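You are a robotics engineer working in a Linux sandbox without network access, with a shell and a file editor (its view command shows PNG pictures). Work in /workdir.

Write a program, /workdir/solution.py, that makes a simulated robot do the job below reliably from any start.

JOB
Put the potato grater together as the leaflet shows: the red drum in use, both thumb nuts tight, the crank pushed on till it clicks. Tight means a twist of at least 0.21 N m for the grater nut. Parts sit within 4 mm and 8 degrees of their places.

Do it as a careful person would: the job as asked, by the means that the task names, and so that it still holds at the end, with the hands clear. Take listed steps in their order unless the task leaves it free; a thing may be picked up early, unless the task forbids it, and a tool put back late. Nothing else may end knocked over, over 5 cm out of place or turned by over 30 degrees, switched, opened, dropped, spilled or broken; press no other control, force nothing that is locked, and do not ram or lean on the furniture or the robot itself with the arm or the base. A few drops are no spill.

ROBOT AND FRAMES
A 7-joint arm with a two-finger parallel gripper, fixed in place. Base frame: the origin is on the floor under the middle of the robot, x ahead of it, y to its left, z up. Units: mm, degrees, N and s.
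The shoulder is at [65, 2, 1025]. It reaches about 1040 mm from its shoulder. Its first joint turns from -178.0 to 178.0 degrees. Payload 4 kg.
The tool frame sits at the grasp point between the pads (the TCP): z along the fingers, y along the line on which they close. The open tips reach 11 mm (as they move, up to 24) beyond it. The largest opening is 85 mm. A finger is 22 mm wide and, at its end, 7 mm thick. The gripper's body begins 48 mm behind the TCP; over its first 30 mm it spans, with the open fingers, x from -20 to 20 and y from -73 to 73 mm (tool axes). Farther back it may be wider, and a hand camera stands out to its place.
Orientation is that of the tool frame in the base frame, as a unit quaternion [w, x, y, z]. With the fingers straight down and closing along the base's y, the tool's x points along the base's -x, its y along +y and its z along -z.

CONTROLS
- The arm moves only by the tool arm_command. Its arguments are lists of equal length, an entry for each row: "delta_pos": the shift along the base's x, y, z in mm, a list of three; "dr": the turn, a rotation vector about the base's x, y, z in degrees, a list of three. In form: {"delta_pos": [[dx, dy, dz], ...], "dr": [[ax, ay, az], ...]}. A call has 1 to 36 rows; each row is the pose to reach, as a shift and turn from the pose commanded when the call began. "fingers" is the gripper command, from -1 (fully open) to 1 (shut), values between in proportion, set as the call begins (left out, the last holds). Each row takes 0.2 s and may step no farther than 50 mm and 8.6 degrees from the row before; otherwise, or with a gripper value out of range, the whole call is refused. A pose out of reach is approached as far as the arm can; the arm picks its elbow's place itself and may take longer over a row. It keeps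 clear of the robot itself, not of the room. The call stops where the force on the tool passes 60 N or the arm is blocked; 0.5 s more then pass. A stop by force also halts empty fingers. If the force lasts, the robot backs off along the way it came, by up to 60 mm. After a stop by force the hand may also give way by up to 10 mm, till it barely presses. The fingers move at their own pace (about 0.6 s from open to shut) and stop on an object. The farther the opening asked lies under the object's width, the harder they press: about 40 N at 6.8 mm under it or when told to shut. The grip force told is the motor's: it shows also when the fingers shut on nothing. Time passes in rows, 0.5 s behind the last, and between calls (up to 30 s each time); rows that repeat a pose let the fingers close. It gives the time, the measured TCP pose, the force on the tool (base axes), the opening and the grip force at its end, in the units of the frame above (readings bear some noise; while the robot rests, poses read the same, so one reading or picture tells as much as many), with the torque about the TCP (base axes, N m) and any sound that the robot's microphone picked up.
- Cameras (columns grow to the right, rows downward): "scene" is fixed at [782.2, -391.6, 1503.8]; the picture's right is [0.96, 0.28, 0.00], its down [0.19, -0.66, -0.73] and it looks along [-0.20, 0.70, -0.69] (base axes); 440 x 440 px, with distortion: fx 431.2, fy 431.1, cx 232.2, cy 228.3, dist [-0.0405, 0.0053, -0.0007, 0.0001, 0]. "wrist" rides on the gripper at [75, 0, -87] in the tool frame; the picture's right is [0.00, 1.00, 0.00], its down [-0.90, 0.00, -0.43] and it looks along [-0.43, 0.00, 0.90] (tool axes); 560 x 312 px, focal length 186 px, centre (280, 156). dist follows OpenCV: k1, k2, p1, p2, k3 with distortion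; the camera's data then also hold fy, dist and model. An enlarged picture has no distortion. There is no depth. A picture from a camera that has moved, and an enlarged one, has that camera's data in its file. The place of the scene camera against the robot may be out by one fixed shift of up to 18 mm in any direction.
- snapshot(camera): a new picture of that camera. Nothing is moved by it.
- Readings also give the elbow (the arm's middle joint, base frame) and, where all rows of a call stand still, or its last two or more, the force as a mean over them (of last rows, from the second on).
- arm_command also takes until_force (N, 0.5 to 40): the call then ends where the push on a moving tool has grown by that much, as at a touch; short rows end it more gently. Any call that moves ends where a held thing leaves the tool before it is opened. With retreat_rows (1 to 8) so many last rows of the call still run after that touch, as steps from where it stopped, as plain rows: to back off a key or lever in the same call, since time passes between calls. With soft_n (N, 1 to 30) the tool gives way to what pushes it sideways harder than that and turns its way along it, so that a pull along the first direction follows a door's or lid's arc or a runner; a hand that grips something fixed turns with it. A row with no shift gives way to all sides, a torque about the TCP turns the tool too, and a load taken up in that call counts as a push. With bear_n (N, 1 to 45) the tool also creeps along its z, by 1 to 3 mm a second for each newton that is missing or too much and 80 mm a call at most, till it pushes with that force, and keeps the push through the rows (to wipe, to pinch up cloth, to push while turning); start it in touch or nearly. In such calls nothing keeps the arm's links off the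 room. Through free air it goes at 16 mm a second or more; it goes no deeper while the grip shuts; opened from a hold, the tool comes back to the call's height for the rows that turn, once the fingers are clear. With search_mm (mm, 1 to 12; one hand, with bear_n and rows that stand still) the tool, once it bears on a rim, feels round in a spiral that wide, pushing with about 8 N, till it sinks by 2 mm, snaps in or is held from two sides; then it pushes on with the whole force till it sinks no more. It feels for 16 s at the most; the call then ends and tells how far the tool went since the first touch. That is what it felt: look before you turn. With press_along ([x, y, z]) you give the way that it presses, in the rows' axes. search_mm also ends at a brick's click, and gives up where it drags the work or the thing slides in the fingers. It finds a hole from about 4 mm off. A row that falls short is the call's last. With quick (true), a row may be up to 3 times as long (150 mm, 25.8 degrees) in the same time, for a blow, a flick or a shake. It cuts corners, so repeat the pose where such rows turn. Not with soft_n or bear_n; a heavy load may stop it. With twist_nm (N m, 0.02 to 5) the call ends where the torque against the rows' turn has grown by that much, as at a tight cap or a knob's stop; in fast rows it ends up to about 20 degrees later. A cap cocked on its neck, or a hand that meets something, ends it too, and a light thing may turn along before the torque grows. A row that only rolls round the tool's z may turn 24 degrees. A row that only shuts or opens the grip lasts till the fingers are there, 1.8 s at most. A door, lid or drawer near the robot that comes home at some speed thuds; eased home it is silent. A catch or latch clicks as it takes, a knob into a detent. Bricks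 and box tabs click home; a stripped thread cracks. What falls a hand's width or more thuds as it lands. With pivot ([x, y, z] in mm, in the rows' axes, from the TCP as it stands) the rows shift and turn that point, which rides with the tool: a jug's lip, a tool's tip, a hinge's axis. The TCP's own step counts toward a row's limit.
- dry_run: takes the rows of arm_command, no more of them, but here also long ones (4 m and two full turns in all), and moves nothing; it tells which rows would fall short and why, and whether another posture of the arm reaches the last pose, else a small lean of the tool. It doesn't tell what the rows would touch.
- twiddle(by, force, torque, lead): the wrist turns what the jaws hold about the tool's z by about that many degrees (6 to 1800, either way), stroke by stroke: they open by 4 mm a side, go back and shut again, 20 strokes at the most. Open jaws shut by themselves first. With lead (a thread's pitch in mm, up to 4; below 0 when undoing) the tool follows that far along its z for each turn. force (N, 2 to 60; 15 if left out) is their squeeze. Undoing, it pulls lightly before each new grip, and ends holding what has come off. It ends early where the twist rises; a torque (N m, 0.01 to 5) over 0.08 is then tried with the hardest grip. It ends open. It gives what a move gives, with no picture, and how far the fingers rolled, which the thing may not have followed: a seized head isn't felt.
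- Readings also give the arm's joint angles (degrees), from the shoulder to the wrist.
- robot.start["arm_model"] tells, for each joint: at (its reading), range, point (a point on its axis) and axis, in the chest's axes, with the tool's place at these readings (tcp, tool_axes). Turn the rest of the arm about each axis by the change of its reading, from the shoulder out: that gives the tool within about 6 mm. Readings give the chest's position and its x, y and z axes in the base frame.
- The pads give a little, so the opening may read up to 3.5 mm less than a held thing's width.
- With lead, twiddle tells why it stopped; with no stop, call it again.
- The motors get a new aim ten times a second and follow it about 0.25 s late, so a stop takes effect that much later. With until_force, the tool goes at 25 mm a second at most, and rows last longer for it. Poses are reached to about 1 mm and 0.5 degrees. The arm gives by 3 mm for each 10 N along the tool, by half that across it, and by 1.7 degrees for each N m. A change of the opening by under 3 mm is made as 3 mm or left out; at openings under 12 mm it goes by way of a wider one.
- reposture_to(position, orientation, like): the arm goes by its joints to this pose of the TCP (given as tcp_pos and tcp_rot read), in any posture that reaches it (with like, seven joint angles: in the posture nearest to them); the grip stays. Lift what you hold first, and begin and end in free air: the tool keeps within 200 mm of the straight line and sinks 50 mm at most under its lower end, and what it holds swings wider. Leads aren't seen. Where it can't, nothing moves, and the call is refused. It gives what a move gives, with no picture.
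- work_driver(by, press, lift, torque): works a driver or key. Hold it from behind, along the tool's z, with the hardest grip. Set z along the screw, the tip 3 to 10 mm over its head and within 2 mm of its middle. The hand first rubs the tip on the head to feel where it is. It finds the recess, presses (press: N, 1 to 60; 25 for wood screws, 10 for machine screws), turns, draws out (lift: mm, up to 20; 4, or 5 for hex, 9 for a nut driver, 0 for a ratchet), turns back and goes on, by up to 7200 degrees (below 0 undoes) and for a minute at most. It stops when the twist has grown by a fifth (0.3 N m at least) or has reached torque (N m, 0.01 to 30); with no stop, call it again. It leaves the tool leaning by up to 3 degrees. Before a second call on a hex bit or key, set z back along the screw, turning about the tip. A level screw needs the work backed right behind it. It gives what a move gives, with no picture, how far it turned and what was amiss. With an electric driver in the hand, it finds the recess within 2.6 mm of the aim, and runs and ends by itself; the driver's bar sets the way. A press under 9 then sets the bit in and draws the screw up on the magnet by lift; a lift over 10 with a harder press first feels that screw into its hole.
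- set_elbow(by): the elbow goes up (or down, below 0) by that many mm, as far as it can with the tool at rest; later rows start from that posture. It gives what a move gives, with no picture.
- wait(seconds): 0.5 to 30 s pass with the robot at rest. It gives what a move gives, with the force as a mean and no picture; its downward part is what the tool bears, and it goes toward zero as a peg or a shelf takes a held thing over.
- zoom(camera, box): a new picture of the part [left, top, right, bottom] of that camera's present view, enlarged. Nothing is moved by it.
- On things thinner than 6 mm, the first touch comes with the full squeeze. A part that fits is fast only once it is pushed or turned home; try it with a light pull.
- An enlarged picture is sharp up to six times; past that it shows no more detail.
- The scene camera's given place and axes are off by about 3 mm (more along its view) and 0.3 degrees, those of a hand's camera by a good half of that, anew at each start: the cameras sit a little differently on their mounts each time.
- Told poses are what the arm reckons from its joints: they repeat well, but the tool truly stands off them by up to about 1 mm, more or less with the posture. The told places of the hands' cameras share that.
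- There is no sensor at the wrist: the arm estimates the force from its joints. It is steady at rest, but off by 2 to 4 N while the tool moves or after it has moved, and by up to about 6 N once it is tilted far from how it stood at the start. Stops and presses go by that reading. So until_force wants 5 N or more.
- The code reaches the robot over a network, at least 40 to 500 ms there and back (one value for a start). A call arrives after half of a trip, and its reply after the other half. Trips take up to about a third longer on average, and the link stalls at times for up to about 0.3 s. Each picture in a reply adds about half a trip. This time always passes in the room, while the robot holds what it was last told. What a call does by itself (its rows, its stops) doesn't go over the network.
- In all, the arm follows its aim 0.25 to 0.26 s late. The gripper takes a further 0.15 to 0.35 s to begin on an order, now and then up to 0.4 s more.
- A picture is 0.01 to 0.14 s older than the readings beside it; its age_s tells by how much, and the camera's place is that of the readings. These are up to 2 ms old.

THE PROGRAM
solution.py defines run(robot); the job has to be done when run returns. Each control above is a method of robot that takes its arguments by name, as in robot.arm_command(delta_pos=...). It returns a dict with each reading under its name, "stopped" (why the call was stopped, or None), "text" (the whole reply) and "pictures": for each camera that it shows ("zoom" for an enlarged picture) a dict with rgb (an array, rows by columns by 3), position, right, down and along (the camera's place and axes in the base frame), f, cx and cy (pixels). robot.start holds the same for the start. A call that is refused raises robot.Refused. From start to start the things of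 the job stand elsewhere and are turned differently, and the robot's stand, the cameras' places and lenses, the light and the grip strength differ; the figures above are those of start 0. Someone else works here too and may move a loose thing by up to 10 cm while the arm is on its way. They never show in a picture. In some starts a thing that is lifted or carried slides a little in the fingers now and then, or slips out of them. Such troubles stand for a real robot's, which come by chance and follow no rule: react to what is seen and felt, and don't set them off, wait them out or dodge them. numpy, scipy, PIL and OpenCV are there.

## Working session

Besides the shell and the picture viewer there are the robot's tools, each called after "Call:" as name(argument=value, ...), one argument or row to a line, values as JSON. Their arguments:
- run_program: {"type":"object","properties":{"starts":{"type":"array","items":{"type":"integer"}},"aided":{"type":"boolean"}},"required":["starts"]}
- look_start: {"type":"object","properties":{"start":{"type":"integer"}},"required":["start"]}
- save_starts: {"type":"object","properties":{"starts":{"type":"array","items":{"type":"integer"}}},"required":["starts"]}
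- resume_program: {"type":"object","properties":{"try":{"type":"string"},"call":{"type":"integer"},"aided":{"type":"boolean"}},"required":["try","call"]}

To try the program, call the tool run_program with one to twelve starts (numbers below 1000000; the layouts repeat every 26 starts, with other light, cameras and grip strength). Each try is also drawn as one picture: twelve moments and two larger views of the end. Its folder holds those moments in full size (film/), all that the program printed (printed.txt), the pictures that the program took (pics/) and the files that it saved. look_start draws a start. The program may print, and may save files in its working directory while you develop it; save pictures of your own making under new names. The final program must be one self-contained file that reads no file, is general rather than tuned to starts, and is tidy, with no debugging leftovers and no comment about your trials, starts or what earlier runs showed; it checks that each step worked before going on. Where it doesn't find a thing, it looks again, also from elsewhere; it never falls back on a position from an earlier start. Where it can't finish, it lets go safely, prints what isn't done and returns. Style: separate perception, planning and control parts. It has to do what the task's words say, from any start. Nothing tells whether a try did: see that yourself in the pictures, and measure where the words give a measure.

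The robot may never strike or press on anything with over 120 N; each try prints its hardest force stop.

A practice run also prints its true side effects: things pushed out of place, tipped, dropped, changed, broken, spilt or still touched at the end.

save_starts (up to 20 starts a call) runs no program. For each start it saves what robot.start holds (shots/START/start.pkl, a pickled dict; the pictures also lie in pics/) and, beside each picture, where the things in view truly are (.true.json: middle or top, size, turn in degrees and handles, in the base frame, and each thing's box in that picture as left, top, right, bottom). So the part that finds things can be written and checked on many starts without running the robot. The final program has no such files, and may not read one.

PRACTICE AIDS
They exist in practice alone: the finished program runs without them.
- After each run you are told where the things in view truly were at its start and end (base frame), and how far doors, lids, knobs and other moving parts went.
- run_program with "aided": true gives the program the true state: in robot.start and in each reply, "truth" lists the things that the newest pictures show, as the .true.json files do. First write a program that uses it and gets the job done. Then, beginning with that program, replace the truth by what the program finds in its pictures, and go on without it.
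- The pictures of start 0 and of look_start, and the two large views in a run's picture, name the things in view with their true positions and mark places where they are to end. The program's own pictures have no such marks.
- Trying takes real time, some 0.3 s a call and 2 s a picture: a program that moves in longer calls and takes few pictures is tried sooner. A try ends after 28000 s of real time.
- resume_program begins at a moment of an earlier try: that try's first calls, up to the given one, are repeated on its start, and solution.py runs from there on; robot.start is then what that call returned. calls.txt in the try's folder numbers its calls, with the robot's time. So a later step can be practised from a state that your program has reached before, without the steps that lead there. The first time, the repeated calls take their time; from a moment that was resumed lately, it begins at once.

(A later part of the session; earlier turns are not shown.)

```bash
cd /workdir && cat src/a_geometry.py src/b_models.py src/c_kinds.py
```

```text
"""Puts the potato grater together as its leaflet shows.

The file has five sections: geometry, models of the parts, perception, planning and control.
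Lengths are in mm, angles in degrees unless named otherwise; a pose is a 4 x 4 matrix.
"""
import contextlib
import functools
import itertools
from dataclasses import dataclass, field

import cv2
import numpy as np
from scipy import ndimage
from scipy.spatial import ConvexHull, cKDTree
from scipy.spatial.transform import Rotation

# ======================================================================================
# Geometry
# ======================================================================================

X, Y, Z = np.eye(3)


def unit(v):
    v = np.asarray(v, float)
    return v / np.maximum(np.linalg.norm(v, axis=-1, keepdims=True), 1e-12)


def turn(axis, degrees):
    """The rotation matrix for a turn about an axis."""
    x, y, z = unit(axis)
    cross = np.array([[0, -z, y], [z, 0, -x], [-y, x, 0]])
    a = np.radians(degrees)
    return np.eye(3) + np.sin(a) * cross + (1 - np.cos(a)) * cross @ cross


def rotvec(rot):
    return Rotation.from_matrix(rot).as_rotvec(degrees=True)


def from_rotvec(v):
    size = np.linalg.norm(v)
    return turn(v, size) if size > 1e-9 else np.eye(3)


def angle_between(a, b):
    return float(np.degrees(np.arccos(np.clip(unit(a) @ unit(b), -1, 1))))


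def turn_between(a, b):
    """The shortest rotation that takes direction a to direction b."""
    axis = np.cross(a, b)
    if np.linalg.norm(axis) < 1e-9:
        axis = np.cross(a, X if abs(unit(a)[0]) < 0.9 else Y)
    return turn(axis, angle_between(a, b))


def turn_size(a, b):
    """The angle between the orientations of two poses."""
    return float(np.degrees(np.arccos(np.clip((np.sum(a[:3, :3] * b[:3, :3]) - 1) / 2, -1, 1))))


def pose(at=(0, 0, 0), rot=None):
    m = np.eye(4)
    m[:3, 3] = at
    if rot is not None:
        m[:3, :3] = rot
    return m


def inverse(m):
    return pose(-m[:3, :3].T @ m[:3, 3], m[:3, :3].T)


def apply(m, points):
    return np.asarray(points, float) @ m[:3, :3].T + m[:3, 3]


def shifted(m, by):
    return pose(m[:3, 3] + by, m[:3, :3])


def turned(m, rot, about):
    return pose(about + rot @ (m[:3, 3] - about), rot @ m[:3, :3])


def heading(v):
    return float(np.degrees(np.arctan2(v[1], v[0])))


def spread_directions(count):
    """Directions spread evenly over the sphere."""
    k = np.arange(count) + 0.5
    height, around = 1 - 2 * k / count, np.pi * (3 - np.sqrt(5)) * k
    return np.c_[np.sqrt(1 - height ** 2)[:, None] * np.c_[np.cos(around), np.sin(around)], height]


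def circle(radius, z, at=(0, 0), sides=32):
    a = np.linspace(0, 2 * np.pi, sides, endpoint=False)
    r = radius * (1 + 3.3 / sides ** 2)
    return np.c_[at[0] + r * np.cos(a), at[1] + r * np.sin(a), np.full(sides, float(z))]


def oblong(half_x, half_y, z, at=(0, 0), corner=0.0):
    points = []
    for k, (sx, sy) in enumerate(((1, 1), (-1, 1), (-1, -1), (1, -1))):
        for a in np.radians(90 * k + (np.linspace(0, 90, 5) if corner else np.zeros(1))):
            points.append((at[0] + sx * (half_x - corner) + corner * np.cos(a),
                           at[1] + sy * (half_y - corner) + corner * np.sin(a), z))
    return np.array(points)


class Solids:
    """A rigid body made of convex solids."""

    def __init__(self):
        self.hulls, self.colours, self.edged = [], [], []

    def solid(self, corners, colour=0, edges=True):
        self.hulls.append(ConvexHull(np.asarray(corners, float)))
        self.colours.append(colour)
        self.edged.append(edges)

    def box(self, x, y, z, colour=0, bevel=0.0, edges=True):
        corners = np.array(list(itertools.product(x, y, z)), float)
        if bevel:
            inward = np.sign(corners.mean(0) - corners) * bevel
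            corners = np.vstack([corners + inward * (1 - axis) for axis in (X, Y, Z)])
        self.solid(corners, colour, edges)

    def lathe(self, profile, colour=0, at=(0, 0), sides=32, edges=True):
        """A convex solid of revolution about z; profile lists (radius, z)."""
        self.solid(np.vstack([circle(r, z, at, sides) for r, z in profile]), colour, edges)

    def rod(self, radius, z, colour=0, at=(0, 0), sides=32, edges=True):
        self.lathe([(radius, z[0]), (radius, z[1])], colour, at, sides, edges)

    def finish(self):
        planes = [np.unique(hull.equations.round(6) + 0.0, axis=0) for hull in self.hulls]
        self.planes = np.vstack(planes)
        self.firsts = np.cumsum([0] + [len(p) for p in planes[:-1]])
        self.vertices = np.vstack([hull.points[hull.vertices] for hull in self.hulls])
        self.corners = self.vertices[ConvexHull(self.vertices).vertices]
        self.low, self.high = self.corners.min(0), self.corners.max(0)
        self.middle = (self.low + self.high) / 2
        self.radius = np.linalg.norm(self.corners - self.middle, axis=1).max()
        return self

    def gaps(self, points):
        """How far each point lies outside each solid (below 0: inside)."""
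        return np.maximum.reduceat(points @ self.planes[:, :3].T + self.planes[:, 3], self.firsts, axis=1)

    def gap(self, points):
        return self.gaps(points).min(1)

    def hides(self, points, eye, slack=0.0):
        """Which of the points this body hides from the eye, all in the body's frame."""
        near = points @ self.planes[:, :3].T + self.planes[:, 3] - slack
        far = self.planes[:, :3] @ eye + self.planes[:, 3] - slack
        fall = near - far
        fall[np.abs(fall) < 1e-9] = 1e-9
        crossing = near / fall
        enter = np.maximum.reduceat(np.where(fall > 0, crossing, 0), self.firsts, axis=1)
        leave = np.minimum.reduceat(np.where(fall < 0, crossing, 1), self.firsts, axis=1)
        return (np.maximum(enter, 0) < np.minimum(leave, 1)).any(1)


class Shape(Solids):
    """A body with samples of its edges and of its skin."""

    SHARP = np.cos(np.radians(50))
    SIDES = spread_directions(200)
    SKETCH_EDGES, SKETCH_SKIN = 64, 32

    def __init__(self, spacing=2.0):
        super().__init__()
        self.spacing = spacing
        self.marks, self.shells, self.holes = [], [], []

    def mark(self, outline, normal=Z):
        """A closed line on a face: the rim of a hole or a change of colour."""
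        self.marks.append((np.asarray(outline, float), np.asarray(normal, float)))

    def hole(self, outline):
        """A slot or socket that goes down from a top face."""
        self.mark(outline)
        self.holes.append(ConvexHull(outline[:, :2]).equations)

    def fills(self, points, depth):
        """Which points lie deeper than so much in the body, and not in one of its holes."""
        inside = self.gap(points) < -depth
        for hole in self.holes:
            inside &= (points[:, :2] @ hole[:, :2].T + hole[:, 2]).max(1) > 3
        return inside

    def shell(self, corners):
        """The outside of a hollow thing: it has edges but fills no room."""
        self.shells.append(ConvexHull(corners))

    def finish(self):
        super().finish()
        self._sample_edges()
        self._sample_skin()
        wire = np.vstack([self.vertices, self.edge_at])
        self.wire = wire[np.unique(np.round(wire / (1.3 * self.spacing)), axis=0, return_index=True)[1]]
        return self

    def _sample_edges(self):
        rows = []

        def add(a, b, left, right, sharp, owner):
            length = np.linalg.norm(b - a)
            count = max(1, round(length / self.spacing))
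            rest = np.r_[unit(b - a), left, right, sharp, length / count, owner]
            rows.append(np.c_[a + np.outer((np.arange(count) + 0.5) / count, b - a), np.tile(rest, (count, 1))])

        edged = [(hull, index) for index, hull in enumerate(self.hulls) if self.edged[index]]
        for hull, index in edged + [(hull, -1) for hull in self.shells]:
            for face, others in enumerate(hull.neighbors):
                for k, other in enumerate(others):
                    left, right = hull.equations[face, :3], hull.equations[other, :3]
                    if other > face and left @ right < 0.9999:
                        a, b = hull.points[np.delete(hull.simplices[face], k)]
                        add(a, b, left, right, left @ right < self.SHARP, index)
        for outline, normal in self.marks:
            for a, b in zip(outline, np.roll(outline, 1, axis=0)):
                add(a, b, normal, normal, True, -1)
        rows = np.vstack(rows)
        points, left, right, owner = rows[:, :3], rows[:, 6:9], rows[:, 9:12], rows[:, 14].astype(int)
        colours = np.array(self.colours)
        keep = self.gap(points) > -0.05
        for face, beyond in ((left, right), (right, left)):
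            onward = unit(beyond - face * np.sum(face * beyond, axis=1, keepdims=True))
            under = self.gaps(points + 0.3 * onward - 0.2 * face) < 0
            under[np.arange(len(points)), owner] = False
            open_above = self.gap(points + 0.3 * onward + 0.2 * face) > 0
            seam = (under & (colours[None] == colours[owner][:, None])).any(1) & open_above
            keep &= ~seam | (owner < 0)
        rows = rows[keep]
        self.edge_at, self.edge_along = rows[:, :3], rows[:, 3:6]
        self.edge_left, self.edge_right = rows[:, 6:9], rows[:, 9:12]
        self.edge_sharp, self.edge_length = rows[:, 12] > 0, rows[:, 13]

    def _sample_skin(self):
        random = np.random.default_rng(0)
        points, normals, colours = [], [], []
        for hull, colour in zip(self.hulls, self.colours):
            a, b, c = hull.points[hull.simplices].transpose(1, 0, 2)
            area = np.cumsum(np.linalg.norm(np.cross(b - a, c - a), axis=1) / 2)
            count = max(2, int(area[-1] / (1.5 * self.spacing) ** 2))
            face = np.searchsorted(area, (np.arange(count) + 0.5) / count * area[-1])
            mix = random.dirichlet((1, 1, 1), count)
            points.append(mix[:, :1] * a[face] + mix[:, 1:2] * b[face] + mix[:, 2:] * c[face])
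            normals.append(hull.equations[face, :3])
            colours.append(np.full(count, colour))
        points, normals, colours = np.vstack(points), np.vstack(normals), np.concatenate(colours)
        keep = random.permutation(np.flatnonzero(self.gap(points + 0.1 * normals) > 0))
        self.skin_at, self.skin_normal, self.skin_colour = points[keep], normals[keep], colours[keep]

    def seen_edges(self, eye, most):
        """Up to `most` points, with directions, of the edges that show from the eye, and the length each stands for."""
        ray = unit(eye - self.edge_at)
        left, right = np.sum(ray * self.edge_left, axis=1), np.sum(ray * self.edge_right, axis=1)
        outline = left * right < 0
        index = np.flatnonzero(outline | (self.edge_sharp & (np.minimum(left, right) > 0.1)))
        if not len(index):
            return np.zeros((0, 3)), np.zeros((0, 3)), np.zeros(0)
        slant = np.sqrt(1.001 - np.sum(ray[index] * self.edge_along[index], axis=1) ** 2)
        length = np.cumsum(self.edge_length[index] * slant)
        index, shares = np.unique(index[np.searchsorted(length, (np.arange(most) + 0.5) / most * length[-1])], return_counts=True)
        free = ~self.hides(self.edge_at[index] + 0.7 * ray[index], eye, slack=-0.03)
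        return self.edge_at[index[free]], self.edge_along[index[free]], shares[free] * length[-1] / most

    def seen_skin(self, eye, most):
        """Points of the skin, with their colours, spread evenly over what shows from the eye."""
        at, normal = self.skin_at[:5 * most], self.skin_normal[:5 * most]
        facing = np.sum(unit(eye - at) * normal, axis=1)
        index = np.flatnonzero(facing > (np.arange(len(at)) * 0.618) % 1)
        index = index[~self.hides(at[index] + 0.3 * normal[index], eye)]
        return at[index], self.skin_colour[index]

    def sketches(self):
        """For each of SIDES a fixed number of seen edge points, their directions, skin points and colours."""
        rows = []
        for side in self.SIDES:
            eye = self.middle + 450 * side
            at, along, _ = self.seen_edges(eye, 2 * self.SKETCH_EDGES)
            skin, colour = self.seen_skin(eye, 2 * self.SKETCH_SKIN)
            edges = np.linspace(0, len(at) - 1, self.SKETCH_EDGES).round().astype(int)
            spots = np.arange(self.SKETCH_SKIN) % len(skin)
            rows.append((at[edges].T, along[edges].T, skin[spots].T, colour[spots]))
        at, along, skin, colour = map(np.array, zip(*rows))
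        return np.concatenate([at, skin], axis=2).astype(np.float32), along.astype(np.float32), colour


# ======================================================================================
# Models of the parts and of the hand
# ======================================================================================

TABLE, WOOD, GREEN, BLACK, WHITE, RED, BLUE, YELLOW, BRASS, BROWN, STEEL = range(11)

# The grater base: origin under its middle, x towards the crank.
DECK, SLOT_TOP, SOCKET_TOP, POST_TOP, STUD_TOP, AXLE = 14.0, 34.0, 37.0, 117.0, 135.0, 85.5
MID, SLOTS, POSTS = 40.5, (-6.5, 87.5), (-66.0, 66.0)
BRUSH_SOCKET, BLUE_SOCKET, YELLOW_SOCKET = (-91.5, 0.0), (-67.5, 50.0), (-67.5, -50.0)
BOARD_TOP = 10.0
SPARE_SOCKETS, CRADLE = ((-40.0, 120.0), (69.5, 120.0)), (-40.0, -130.0, 38.0)


def base_shape():
    s = Shape(3.0)
    s.box((-109.2, 109.2), (-81.6, 81.6), (0, DECK), GREEN, bevel=1.8)
    for x in SLOTS:
        s.box((x - 8.45, x + 8.45), (-32.45, 32.45), (DECK, SLOT_TOP), GREEN)
        s.hole(oblong(5.7, 29.8, SLOT_TOP, (x, 0)))
    for y in POSTS:
        s.rod(7, (DECK, POST_TOP), STEEL, (MID, y), sides=20)
        s.lathe([(3, POST_TOP), (3, STUD_TOP - 1), (2.1, STUD_TOP)], STEEL, (MID, y), sides=12)
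    for at, outer, inner in ((BRUSH_SOCKET, 12, 6.4), (BLUE_SOCKET, 11, 5.3), (YELLOW_SOCKET, 11, 5.3)):
        s.rod(outer, (DECK, SOCKET_TOP), GREEN, at, sides=24)
        s.hole(circle(inner, SOCKET_TOP, at, sides=16))
    return s.finish()


def socket_board_shape():
    s = Shape(3.5)
    s.box((-120, 120), (-165, 165), (0, BOARD_TOP), WOOD, bevel=0.8)
    for x in (30, 90):
        s.box((x - 9.7, x + 9.7), (-144, -76), (BOARD_TOP, 24), WOOD)
        s.hole(oblong(6.2, 30.4, 24, (x, -110)))
    for at, outer, inner in (((40, 20), 12.3, 8.2), (SPARE_SOCKETS[0], 11.2, 5.6), (SPARE_SOCKETS[1], 11.2, 5.6)):
        s.rod(outer, (BOARD_TOP, 34), WOOD, at, sides=20)
        s.hole(circle(inner, 34, at, sides=16))
    return s.finish()


def parts_board_shape():
    s = Shape(3.5)
    s.box((-120, 120), (-165, 165), (0, BOARD_TOP), WOOD, bevel=0.8)
    for y in (-150.5, -109.5):
        s.box((-74, -6), (y - 3, y + 3), (BOARD_TOP, 15), WOOD)
    return s.finish()


def leaflet_shape():
    s = Shape(9.0)
    sheet = pose((0, -95, 0), turn(X, 60))
    s.solid(apply(sheet, list(itertools.product((-210, 210), (5, 308), (-3, 0)))), WHITE)
    s.solid(apply(sheet, list(itertools.product((63, 155), (18, 84), (0, 0.5)))), GREEN)
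    for top in (101, 277):
        s.mark(apply(sheet, [(-201, top, 0), (201, top, 0), (201, top - 88, 0), (-201, top - 88, 0)]), sheet[:3, 2])
    s.box((-205, 205), (-90, 96), (0, 2), WHITE, edges=False)
    return s.finish()


def plate_shape():
    s = Shape()
    s.box((-4, 4), (-28, 28), (0, 66.3), BLACK)
    for side in (-1, 1):
        prong = ((28, 66.3), (22, 89), (8, 89), (5.5, 85.5), (5.5, 66.3))
        s.solid([(x, side * y, z) for x in (-4, 4) for y, z in prong], BLACK)
    return s.finish()


def dish_shape():
    s = Shape()
    rings = [oblong(35 - inset, 50 - inset, z, corner=7.2 - inset)
             for inset, z in ((0, 29.7), (2.6, 29.7), (1, 0), (3.6, 0))]
    for k in range(len(rings[0])):
        s.solid([ring[j] for ring in rings for j in (k - 1, k)], WHITE, edges=False)
    s.solid(np.vstack([rings[2], rings[2] + 2.5 * Z]), WHITE, edges=False)
    s.shell(np.vstack([rings[0], rings[2]]))
    s.mark(rings[1])
    return s.finish()


def drum_shape(colour):
    s = Shape()
    s.lathe([(4, 0), (5, 1), (5, 22)], STEEL, sides=16)
    s.rod(27.2, (22, 29.5), colour, sides=40)
    s.rod(26.8, (29.5, 86.5), STEEL, sides=20, edges=False)
    s.rod(27.2, (86.5, 94), colour, sides=40)
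    s.rod(5, (94, 122), STEEL, sides=16)
    s.lathe([(3.5, 122), (3.5, 135), (2.7, 136)], STEEL, sides=16)
    return s.finish()


def block_shape():
    s = Shape(1.0)
    s.box((-9, 9), (-12, 12), (12, 25), BRASS, bevel=0.4)
    s.box((-4.75, 4.75), (-4.75, 4.75), (0.1, 12), BRASS)
    for side in (-1, 1):
        cheek = ((9, 0), (9, 12), (4.75, 12), (4.75, 1.9), (6.2, 0))
        s.solid([(side * x, y, z) for y in (-12, 12) for x, z in cheek], BRASS)
    s.mark([(-9, 12, 12), (-9, -12, 12)], -X)
    s.mark([(9, 12, 12), (9, -12, 12)], X)
    return s.finish()


def chute_shape():
    s = Shape()
    for side in (-1, 1):
        s.box((side * 28.2, side * 30), (-24, 24), (0, 48), WHITE)
        s.box((-28.2, 28.2), (side * 22.2, side * 24), (0, 48), WHITE)
        s.box((side * 30, side * 56), (-12, 12), (0, 4.2), WHITE)
        s.box((-14, 14), (side * 24, side * 80), (0, 4.2), WHITE)
        s.mark(circle(3.95, 4.2, (0, side * 66), sides=16))
    return s.finish()


def nut_shape():
    s = Shape(1.0)
    s.rod(7.9, (0, 5.2), BRASS, sides=20)
    s.lathe([(13.85, 5.2), (13.85, 17.2), (13.1, 18)], BLACK)
    s.mark(circle(3.3, 18, sides=16))
    s.mark(circle(6.3, 18, sides=20))
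    s.mark(circle(3.3, 0, sides=16), -Z)
    return s.finish()


def crank_shape():
    s = Shape(1.5)
    s.rod(11, (0, 20), BLACK)
    s.mark(circle(3.75, 0, sides=16), -Z)
    s.box((0, 59.6), (-6.5, 6.5), (14.7, 20), BLACK, bevel=0.8)
    s.lathe([(7.5, 20), (11, 24), (11, 54), (7.5, 58)], WOOD, (52, 0))
    return s.finish()


def pusher_shape():
    s = Shape()
    s.box((-26.1, 26.1), (-20, 20), (0, 46), WOOD)
    s.box((-29.8, 29.8), (-24, 24), (46, 51.5), WOOD, bevel=0.8)
    s.rod(10.9, (51.5, 62.6), WOOD)
    s.lathe([(12.9, 62.6), (14.3, 63.2), (14.85, 64.5), (14.85, 73), (14.2, 74.4), (12.5, 75.3)], WOOD)
    return s.finish()


def brush_shape():
    s = Shape(1.5)
    s.lathe([(5, 0), (5.95, 1), (5.95, 90.5)], BROWN, sides=16)
    s.lathe([(11, 90.5), (11, 118.5), (8.8, 120.5)], WHITE, sides=24)
    return s.finish()


def tip_reach(opening):
    """How far the finger tips stand beyond the TCP."""
    return float(np.sqrt(57.5 ** 2 - (opening / 2 - 5.7) ** 2) - 33)


@functools.lru_cache(maxsize=None)
def hand_solids(opening, whole=True):
    """The gripper in the tool frame, pads first; whole adds the camera and the wrist."""
    s = Solids()
    half, tip = opening / 2, tip_reach(opening)
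    swing = 0.8 * (1 - opening / 85) - 0.13
    knuckle = np.array([30.6 + 31.8 * np.cos(swing), -83.5 + 31.8 * np.sin(swing)])
    root, pivot = np.array([13.2, -77.5]), np.array([half + 7.5, tip - 44.5])
    ring = circle(6.5, 0, sides=8)[:, :2]

    def slabs(half_x, outline):
        for side in (-1, 1):
            s.solid([(x, side * y, z) for x in (-half_x, half_x) for y, z in outline])

    slabs(11, list(itertools.product((half, half + 7.3), (tip - 37.5, tip))))
    slabs(7.5, list(itertools.product((half + 7, half + 14.5), (tip - 40, tip - 5))))
    follower = np.array([(1, -45), (7.5, -37), (15, -36), (30, -45), (32.5, -51)]) + (half, tip)
    slabs(15, np.vstack([follower, knuckle + ring, root + ring, [(30.6, -90)]]))
    slabs(19.5, np.vstack([root + ring, root + 0.7 * (pivot - root) + ring]))
    slabs(19.5, [(0, -48), (17, -48), (27, -58), (43, -83), (38, -101), (0, -101)])
    if whole:
        s.rod(39, (-260, -99), sides=12)
        s.rod(55, (-360, -260), sides=12)
        s.box((-54, -30), (-18, 18), (-120, -82))
        camera = ((66, -91), (87, -81), (99, -104), (77, -114), (37, -125), (37, -112))
        s.solid([(x, y, z) for y in (-24, 24) for x, z in camera])
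        s.box((35, 80), (-46, 46), (-165, -134))
    return s.finish()
@dataclass
class Grip:
    """A way to pinch a part, in its own frame. The fingers point toward, or swing by up to so many degrees
    about the line across which they close; their tips go past the point by one of the depths, the first best."""
    at: tuple
    across: np.ndarray
    width: float
    toward: np.ndarray
    swing: float
    depths: tuple
    cost: float = 0.0


@dataclass(eq=False)
class Hold:
    """The tool's pose in a part's frame, and the part's width between the pads."""
    tool: np.ndarray
    width: float
    cost: float


@dataclass
class Kind:
    """spin: so many turns about z leave it the same (0: round). rests: its axes that may point up."""
    shape: Shape
    colour: int
    spin: int
    rests: tuple
    grips: tuple = ()

    def twins(self):
        """The turns that leave it the same, a round thing's in steps."""
        return [pose(rot=turn(Z, a)) for a in np.arange(0, 360, 360 / (self.spin or 24))]

    def holds(self):
        """All ways to hold it in which only the pads touch it."""
        holds = []
        for grip in self.grips:
            swings = [swing for swing in range(-180, 180, 15) if abs(swing) <= grip.swing]
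            for swing, side, (rank, depth) in itertools.product(swings, (1, -1), enumerate(grip.depths)):
                z, y = turn(grip.across, swing) @ grip.toward, side * unit(grip.across)
                tool = pose(grip.at + z * (depth - tip_reach(grip.width)), np.c_[np.cross(y, z), y, z])
                gaps = hand_solids(round(grip.width)).gaps(apply(inverse(tool), self.shape.wire))
                if gaps[:, 2:].min() > 2 and gaps[:, :2].min() > -1.5:
                    holds.append(Hold(tool, grip.width, grip.cost + rank))
        return holds

    def apart(self, a, b):
        """How far two of its poses lie apart, in mm and degrees."""
        degrees = min(turn_size(a @ twin, b) for twin in self.twins) if self.spin else angle_between(a[:3, 2], b[:3, 2])
        return float(np.linalg.norm(apply(a, self.shape.middle) - apply(b, self.shape.middle))), degrees


@dataclass(eq=False)
class Thing:
    name: str
    kind: Kind
    pose: np.ndarray = None

    @property
    def shape(self):
        return self.kind.shape

    @property
    def middle(self):
        return apply(self.pose, self.shape.middle)

    @property
    def rest(self):
        """The direction, in its own frame, that would point up if it stood or lay square."""
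        up = self.pose[2, :3]
        sides = [X, Y] if self.kind.spin else [unit(up * (1, 1, 0))]
        return max((sign * way for way in (*sides, Z) for sign in (1, -1)), key=lambda way: way @ up)

    @property
    def tilt(self):
        return angle_between(self.rest, self.pose[2, :3])


def make_kinds():
    drum = (Grip((0, 0, 58), Y, 54, X, 60, (10,)), Grip((0, 0, 40), Y, 54, X, 45, (10,), 0.5),
            Grip((0, 0, 76), Y, 54, X, 60, (10,), 0.5), Grip((0, 0, 86), Y, 54.4, -Z, 30, (11,)),
            Grip((0, 0, 110), Y, 10, -Z, 30, (10,), 3))
    chute = (Grip((0, 0, 36), X, 60, -Z, 45, (9,)), Grip((0, 0, 36), Y, 48, -Z, 45, (9,)),
             Grip((0, 0, 24), X, 60, Z, 45, (0,), 4))
    dish = (Grip((29.8, 44.8, 22), X + Y, 14.7, -Z, 15, (9,)), Grip((29.8, -44.8, 22), X - Y, 14.7, -Z, 15, (9,)),
            Grip((0, 30, 17), X, 69, -Z, 180, (4,), 2), Grip((0, 0, 17), X, 69, -Z, 30, (6,), 1))
    plate = (Grip((0, 0, 54), Y, 56, -Z, 60, (18, 8, -8)), Grip((0, 0, 60), X, 8, -Z, 45, (22, 10), 2))
    brush = (Grip((0, 0, 105), Y, 22, -Z, 60, (9, 0)), Grip((0, 0, 70), Y, 12, X, 60, (4,), 2))
    crank = (Grip((26, 0, 17.35), Z, 5.3, Y, 180, (7, 2)), Grip((52, 0, 39), X, 22, Y, 180, (7,), 4),
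             Grip((26, 0, 17.35), Y, 13, -Z, 180, (4,), 4))
    pusher = tuple(Grip((0, 0, 69), turn(Z, a) @ X, 29.7, -Z, 60, (9, 2)) for a in range(0, 180, 30)) + (
        Grip((0, 0, 25), X, 52.2, Z, 120, (8,), 2), Grip((0, 0, 25), Y, 40, Z, 120, (8,), 2))
    nut = (Grip((0, 0, 11.5), Y, 27.7, -Z, 180, (6, 3, 0)),)
    block = (Grip((0, 0, 16), Y, 24, -Z, 180, (6, 2)), Grip((4, 0, 17), Y, 24, -Z, 90, (2.5, 0), 0.5),
             Grip((0, 0, 16), X, 18, -Z, 180, (6, 2)), Grip((0, 0, 12.5), Z, 25, X, 180, (5, 1), 0.5))
    return {
        "base": Kind(base_shape(), GREEN, 1, (Z,)),
        "socket board": Kind(socket_board_shape(), WOOD, 1, (Z,)),
        "parts board": Kind(parts_board_shape(), WOOD, 1, (Z,)),
        "leaflet": Kind(leaflet_shape(), WHITE, 1, (Z,)),
        "red drum": Kind(drum_shape(RED), RED, 0, (X, Z, -Z), drum),
        "blue drum": Kind(drum_shape(BLUE), BLUE, 0, (Z, X, -Z), drum),
        "yellow drum": Kind(drum_shape(YELLOW), YELLOW, 0, (Z, X, -Z), drum),
        "chute": Kind(chute_shape(), WHITE, 2, (Z, -Z), chute),
        "dish": Kind(dish_shape(), WHITE, 2, (Z, -Z, Y, X), dish),
        "plate": Kind(plate_shape(), BLACK, 2, (Z, X, Y), plate),
        "brush": Kind(brush_shape(), WHITE, 0, (Z, X), brush),
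        "crank": Kind(crank_shape(), BLACK, 1, (Y, -Y, Z, -Z), crank),
        "pusher": Kind(pusher_shape(), WOOD, 2, (Z, X, Y, -Z), pusher),
        "nut": Kind(nut_shape(), BLACK, 0, (Z, -Z, X), nut),
        "block": Kind(block_shape(), BRASS, 2, (Z, X, Y, -Z), block),
    }


@dataclass(eq=False)
class Seat:
    """A place for a part: its pose, the way in which it goes in, and how far before the end it may first touch."""
    name: str
    pose: np.ndarray
    engage: float = 0.0
    way: np.ndarray = field(default_factory=lambda: -Z)
    carrier: Thing = None
    pattern: "Seat" = None

    def on(self, carrier):
        """This seat, given in the frame of a base or board, where that stands now."""
        return Seat(self.name, carrier.pose @ self.pose, self.engage, carrier.pose[:3, :3] @ self.way, carrier, self)

    def misfit(self, thing):
        """How far a thing is from sitting here: mm short along the way in, mm aside, and degrees."""
        goal = self.pose
        if self.name == "crank":
            goal = goal @ pose(rot=turn(Z, heading(goal[:3, :3].T @ thing.pose[:3, 0])))
        off = apply(goal, thing.shape.middle) - thing.middle
        short = float(off @ self.way)
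        return short, float(np.linalg.norm(off - short * self.way)), thing.kind.apart(thing.pose, goal)[1]


LYING = np.c_[-Z, Y, X]

# The leaflet's steps, in the frame of the base.
SEATS = (
    *(Seat("plate", pose((x, 0, DECK)), 20) for x in SLOTS),
    Seat("dish", pose((MID, 0, DECK)), 20),
    Seat("red drum", pose((MID - 58, 0, AXLE), LYING), 22),
    *(Seat("block", pose((x, 0, 91)), 12) for x in SLOTS),
    Seat("chute", pose((MID, 0, POST_TOP)), 18),
    *(Seat("nut", pose((MID, y, POST_TOP + 4.2)), 14) for y in POSTS),
    Seat("crank", pose((MID + 64, 0, AXLE), LYING), 14, -X),
    Seat("pusher", pose((MID, 0, POST_TOP + 2)), 46),
    Seat("brush", pose((*BRUSH_SOCKET, DECK)), 23),
    Seat("blue drum", pose((*BLUE_SOCKET, SOCKET_TOP - 22)), 22),
    Seat("yellow drum", pose((*YELLOW_SOCKET, SOCKET_TOP - 22)), 22),
)
```

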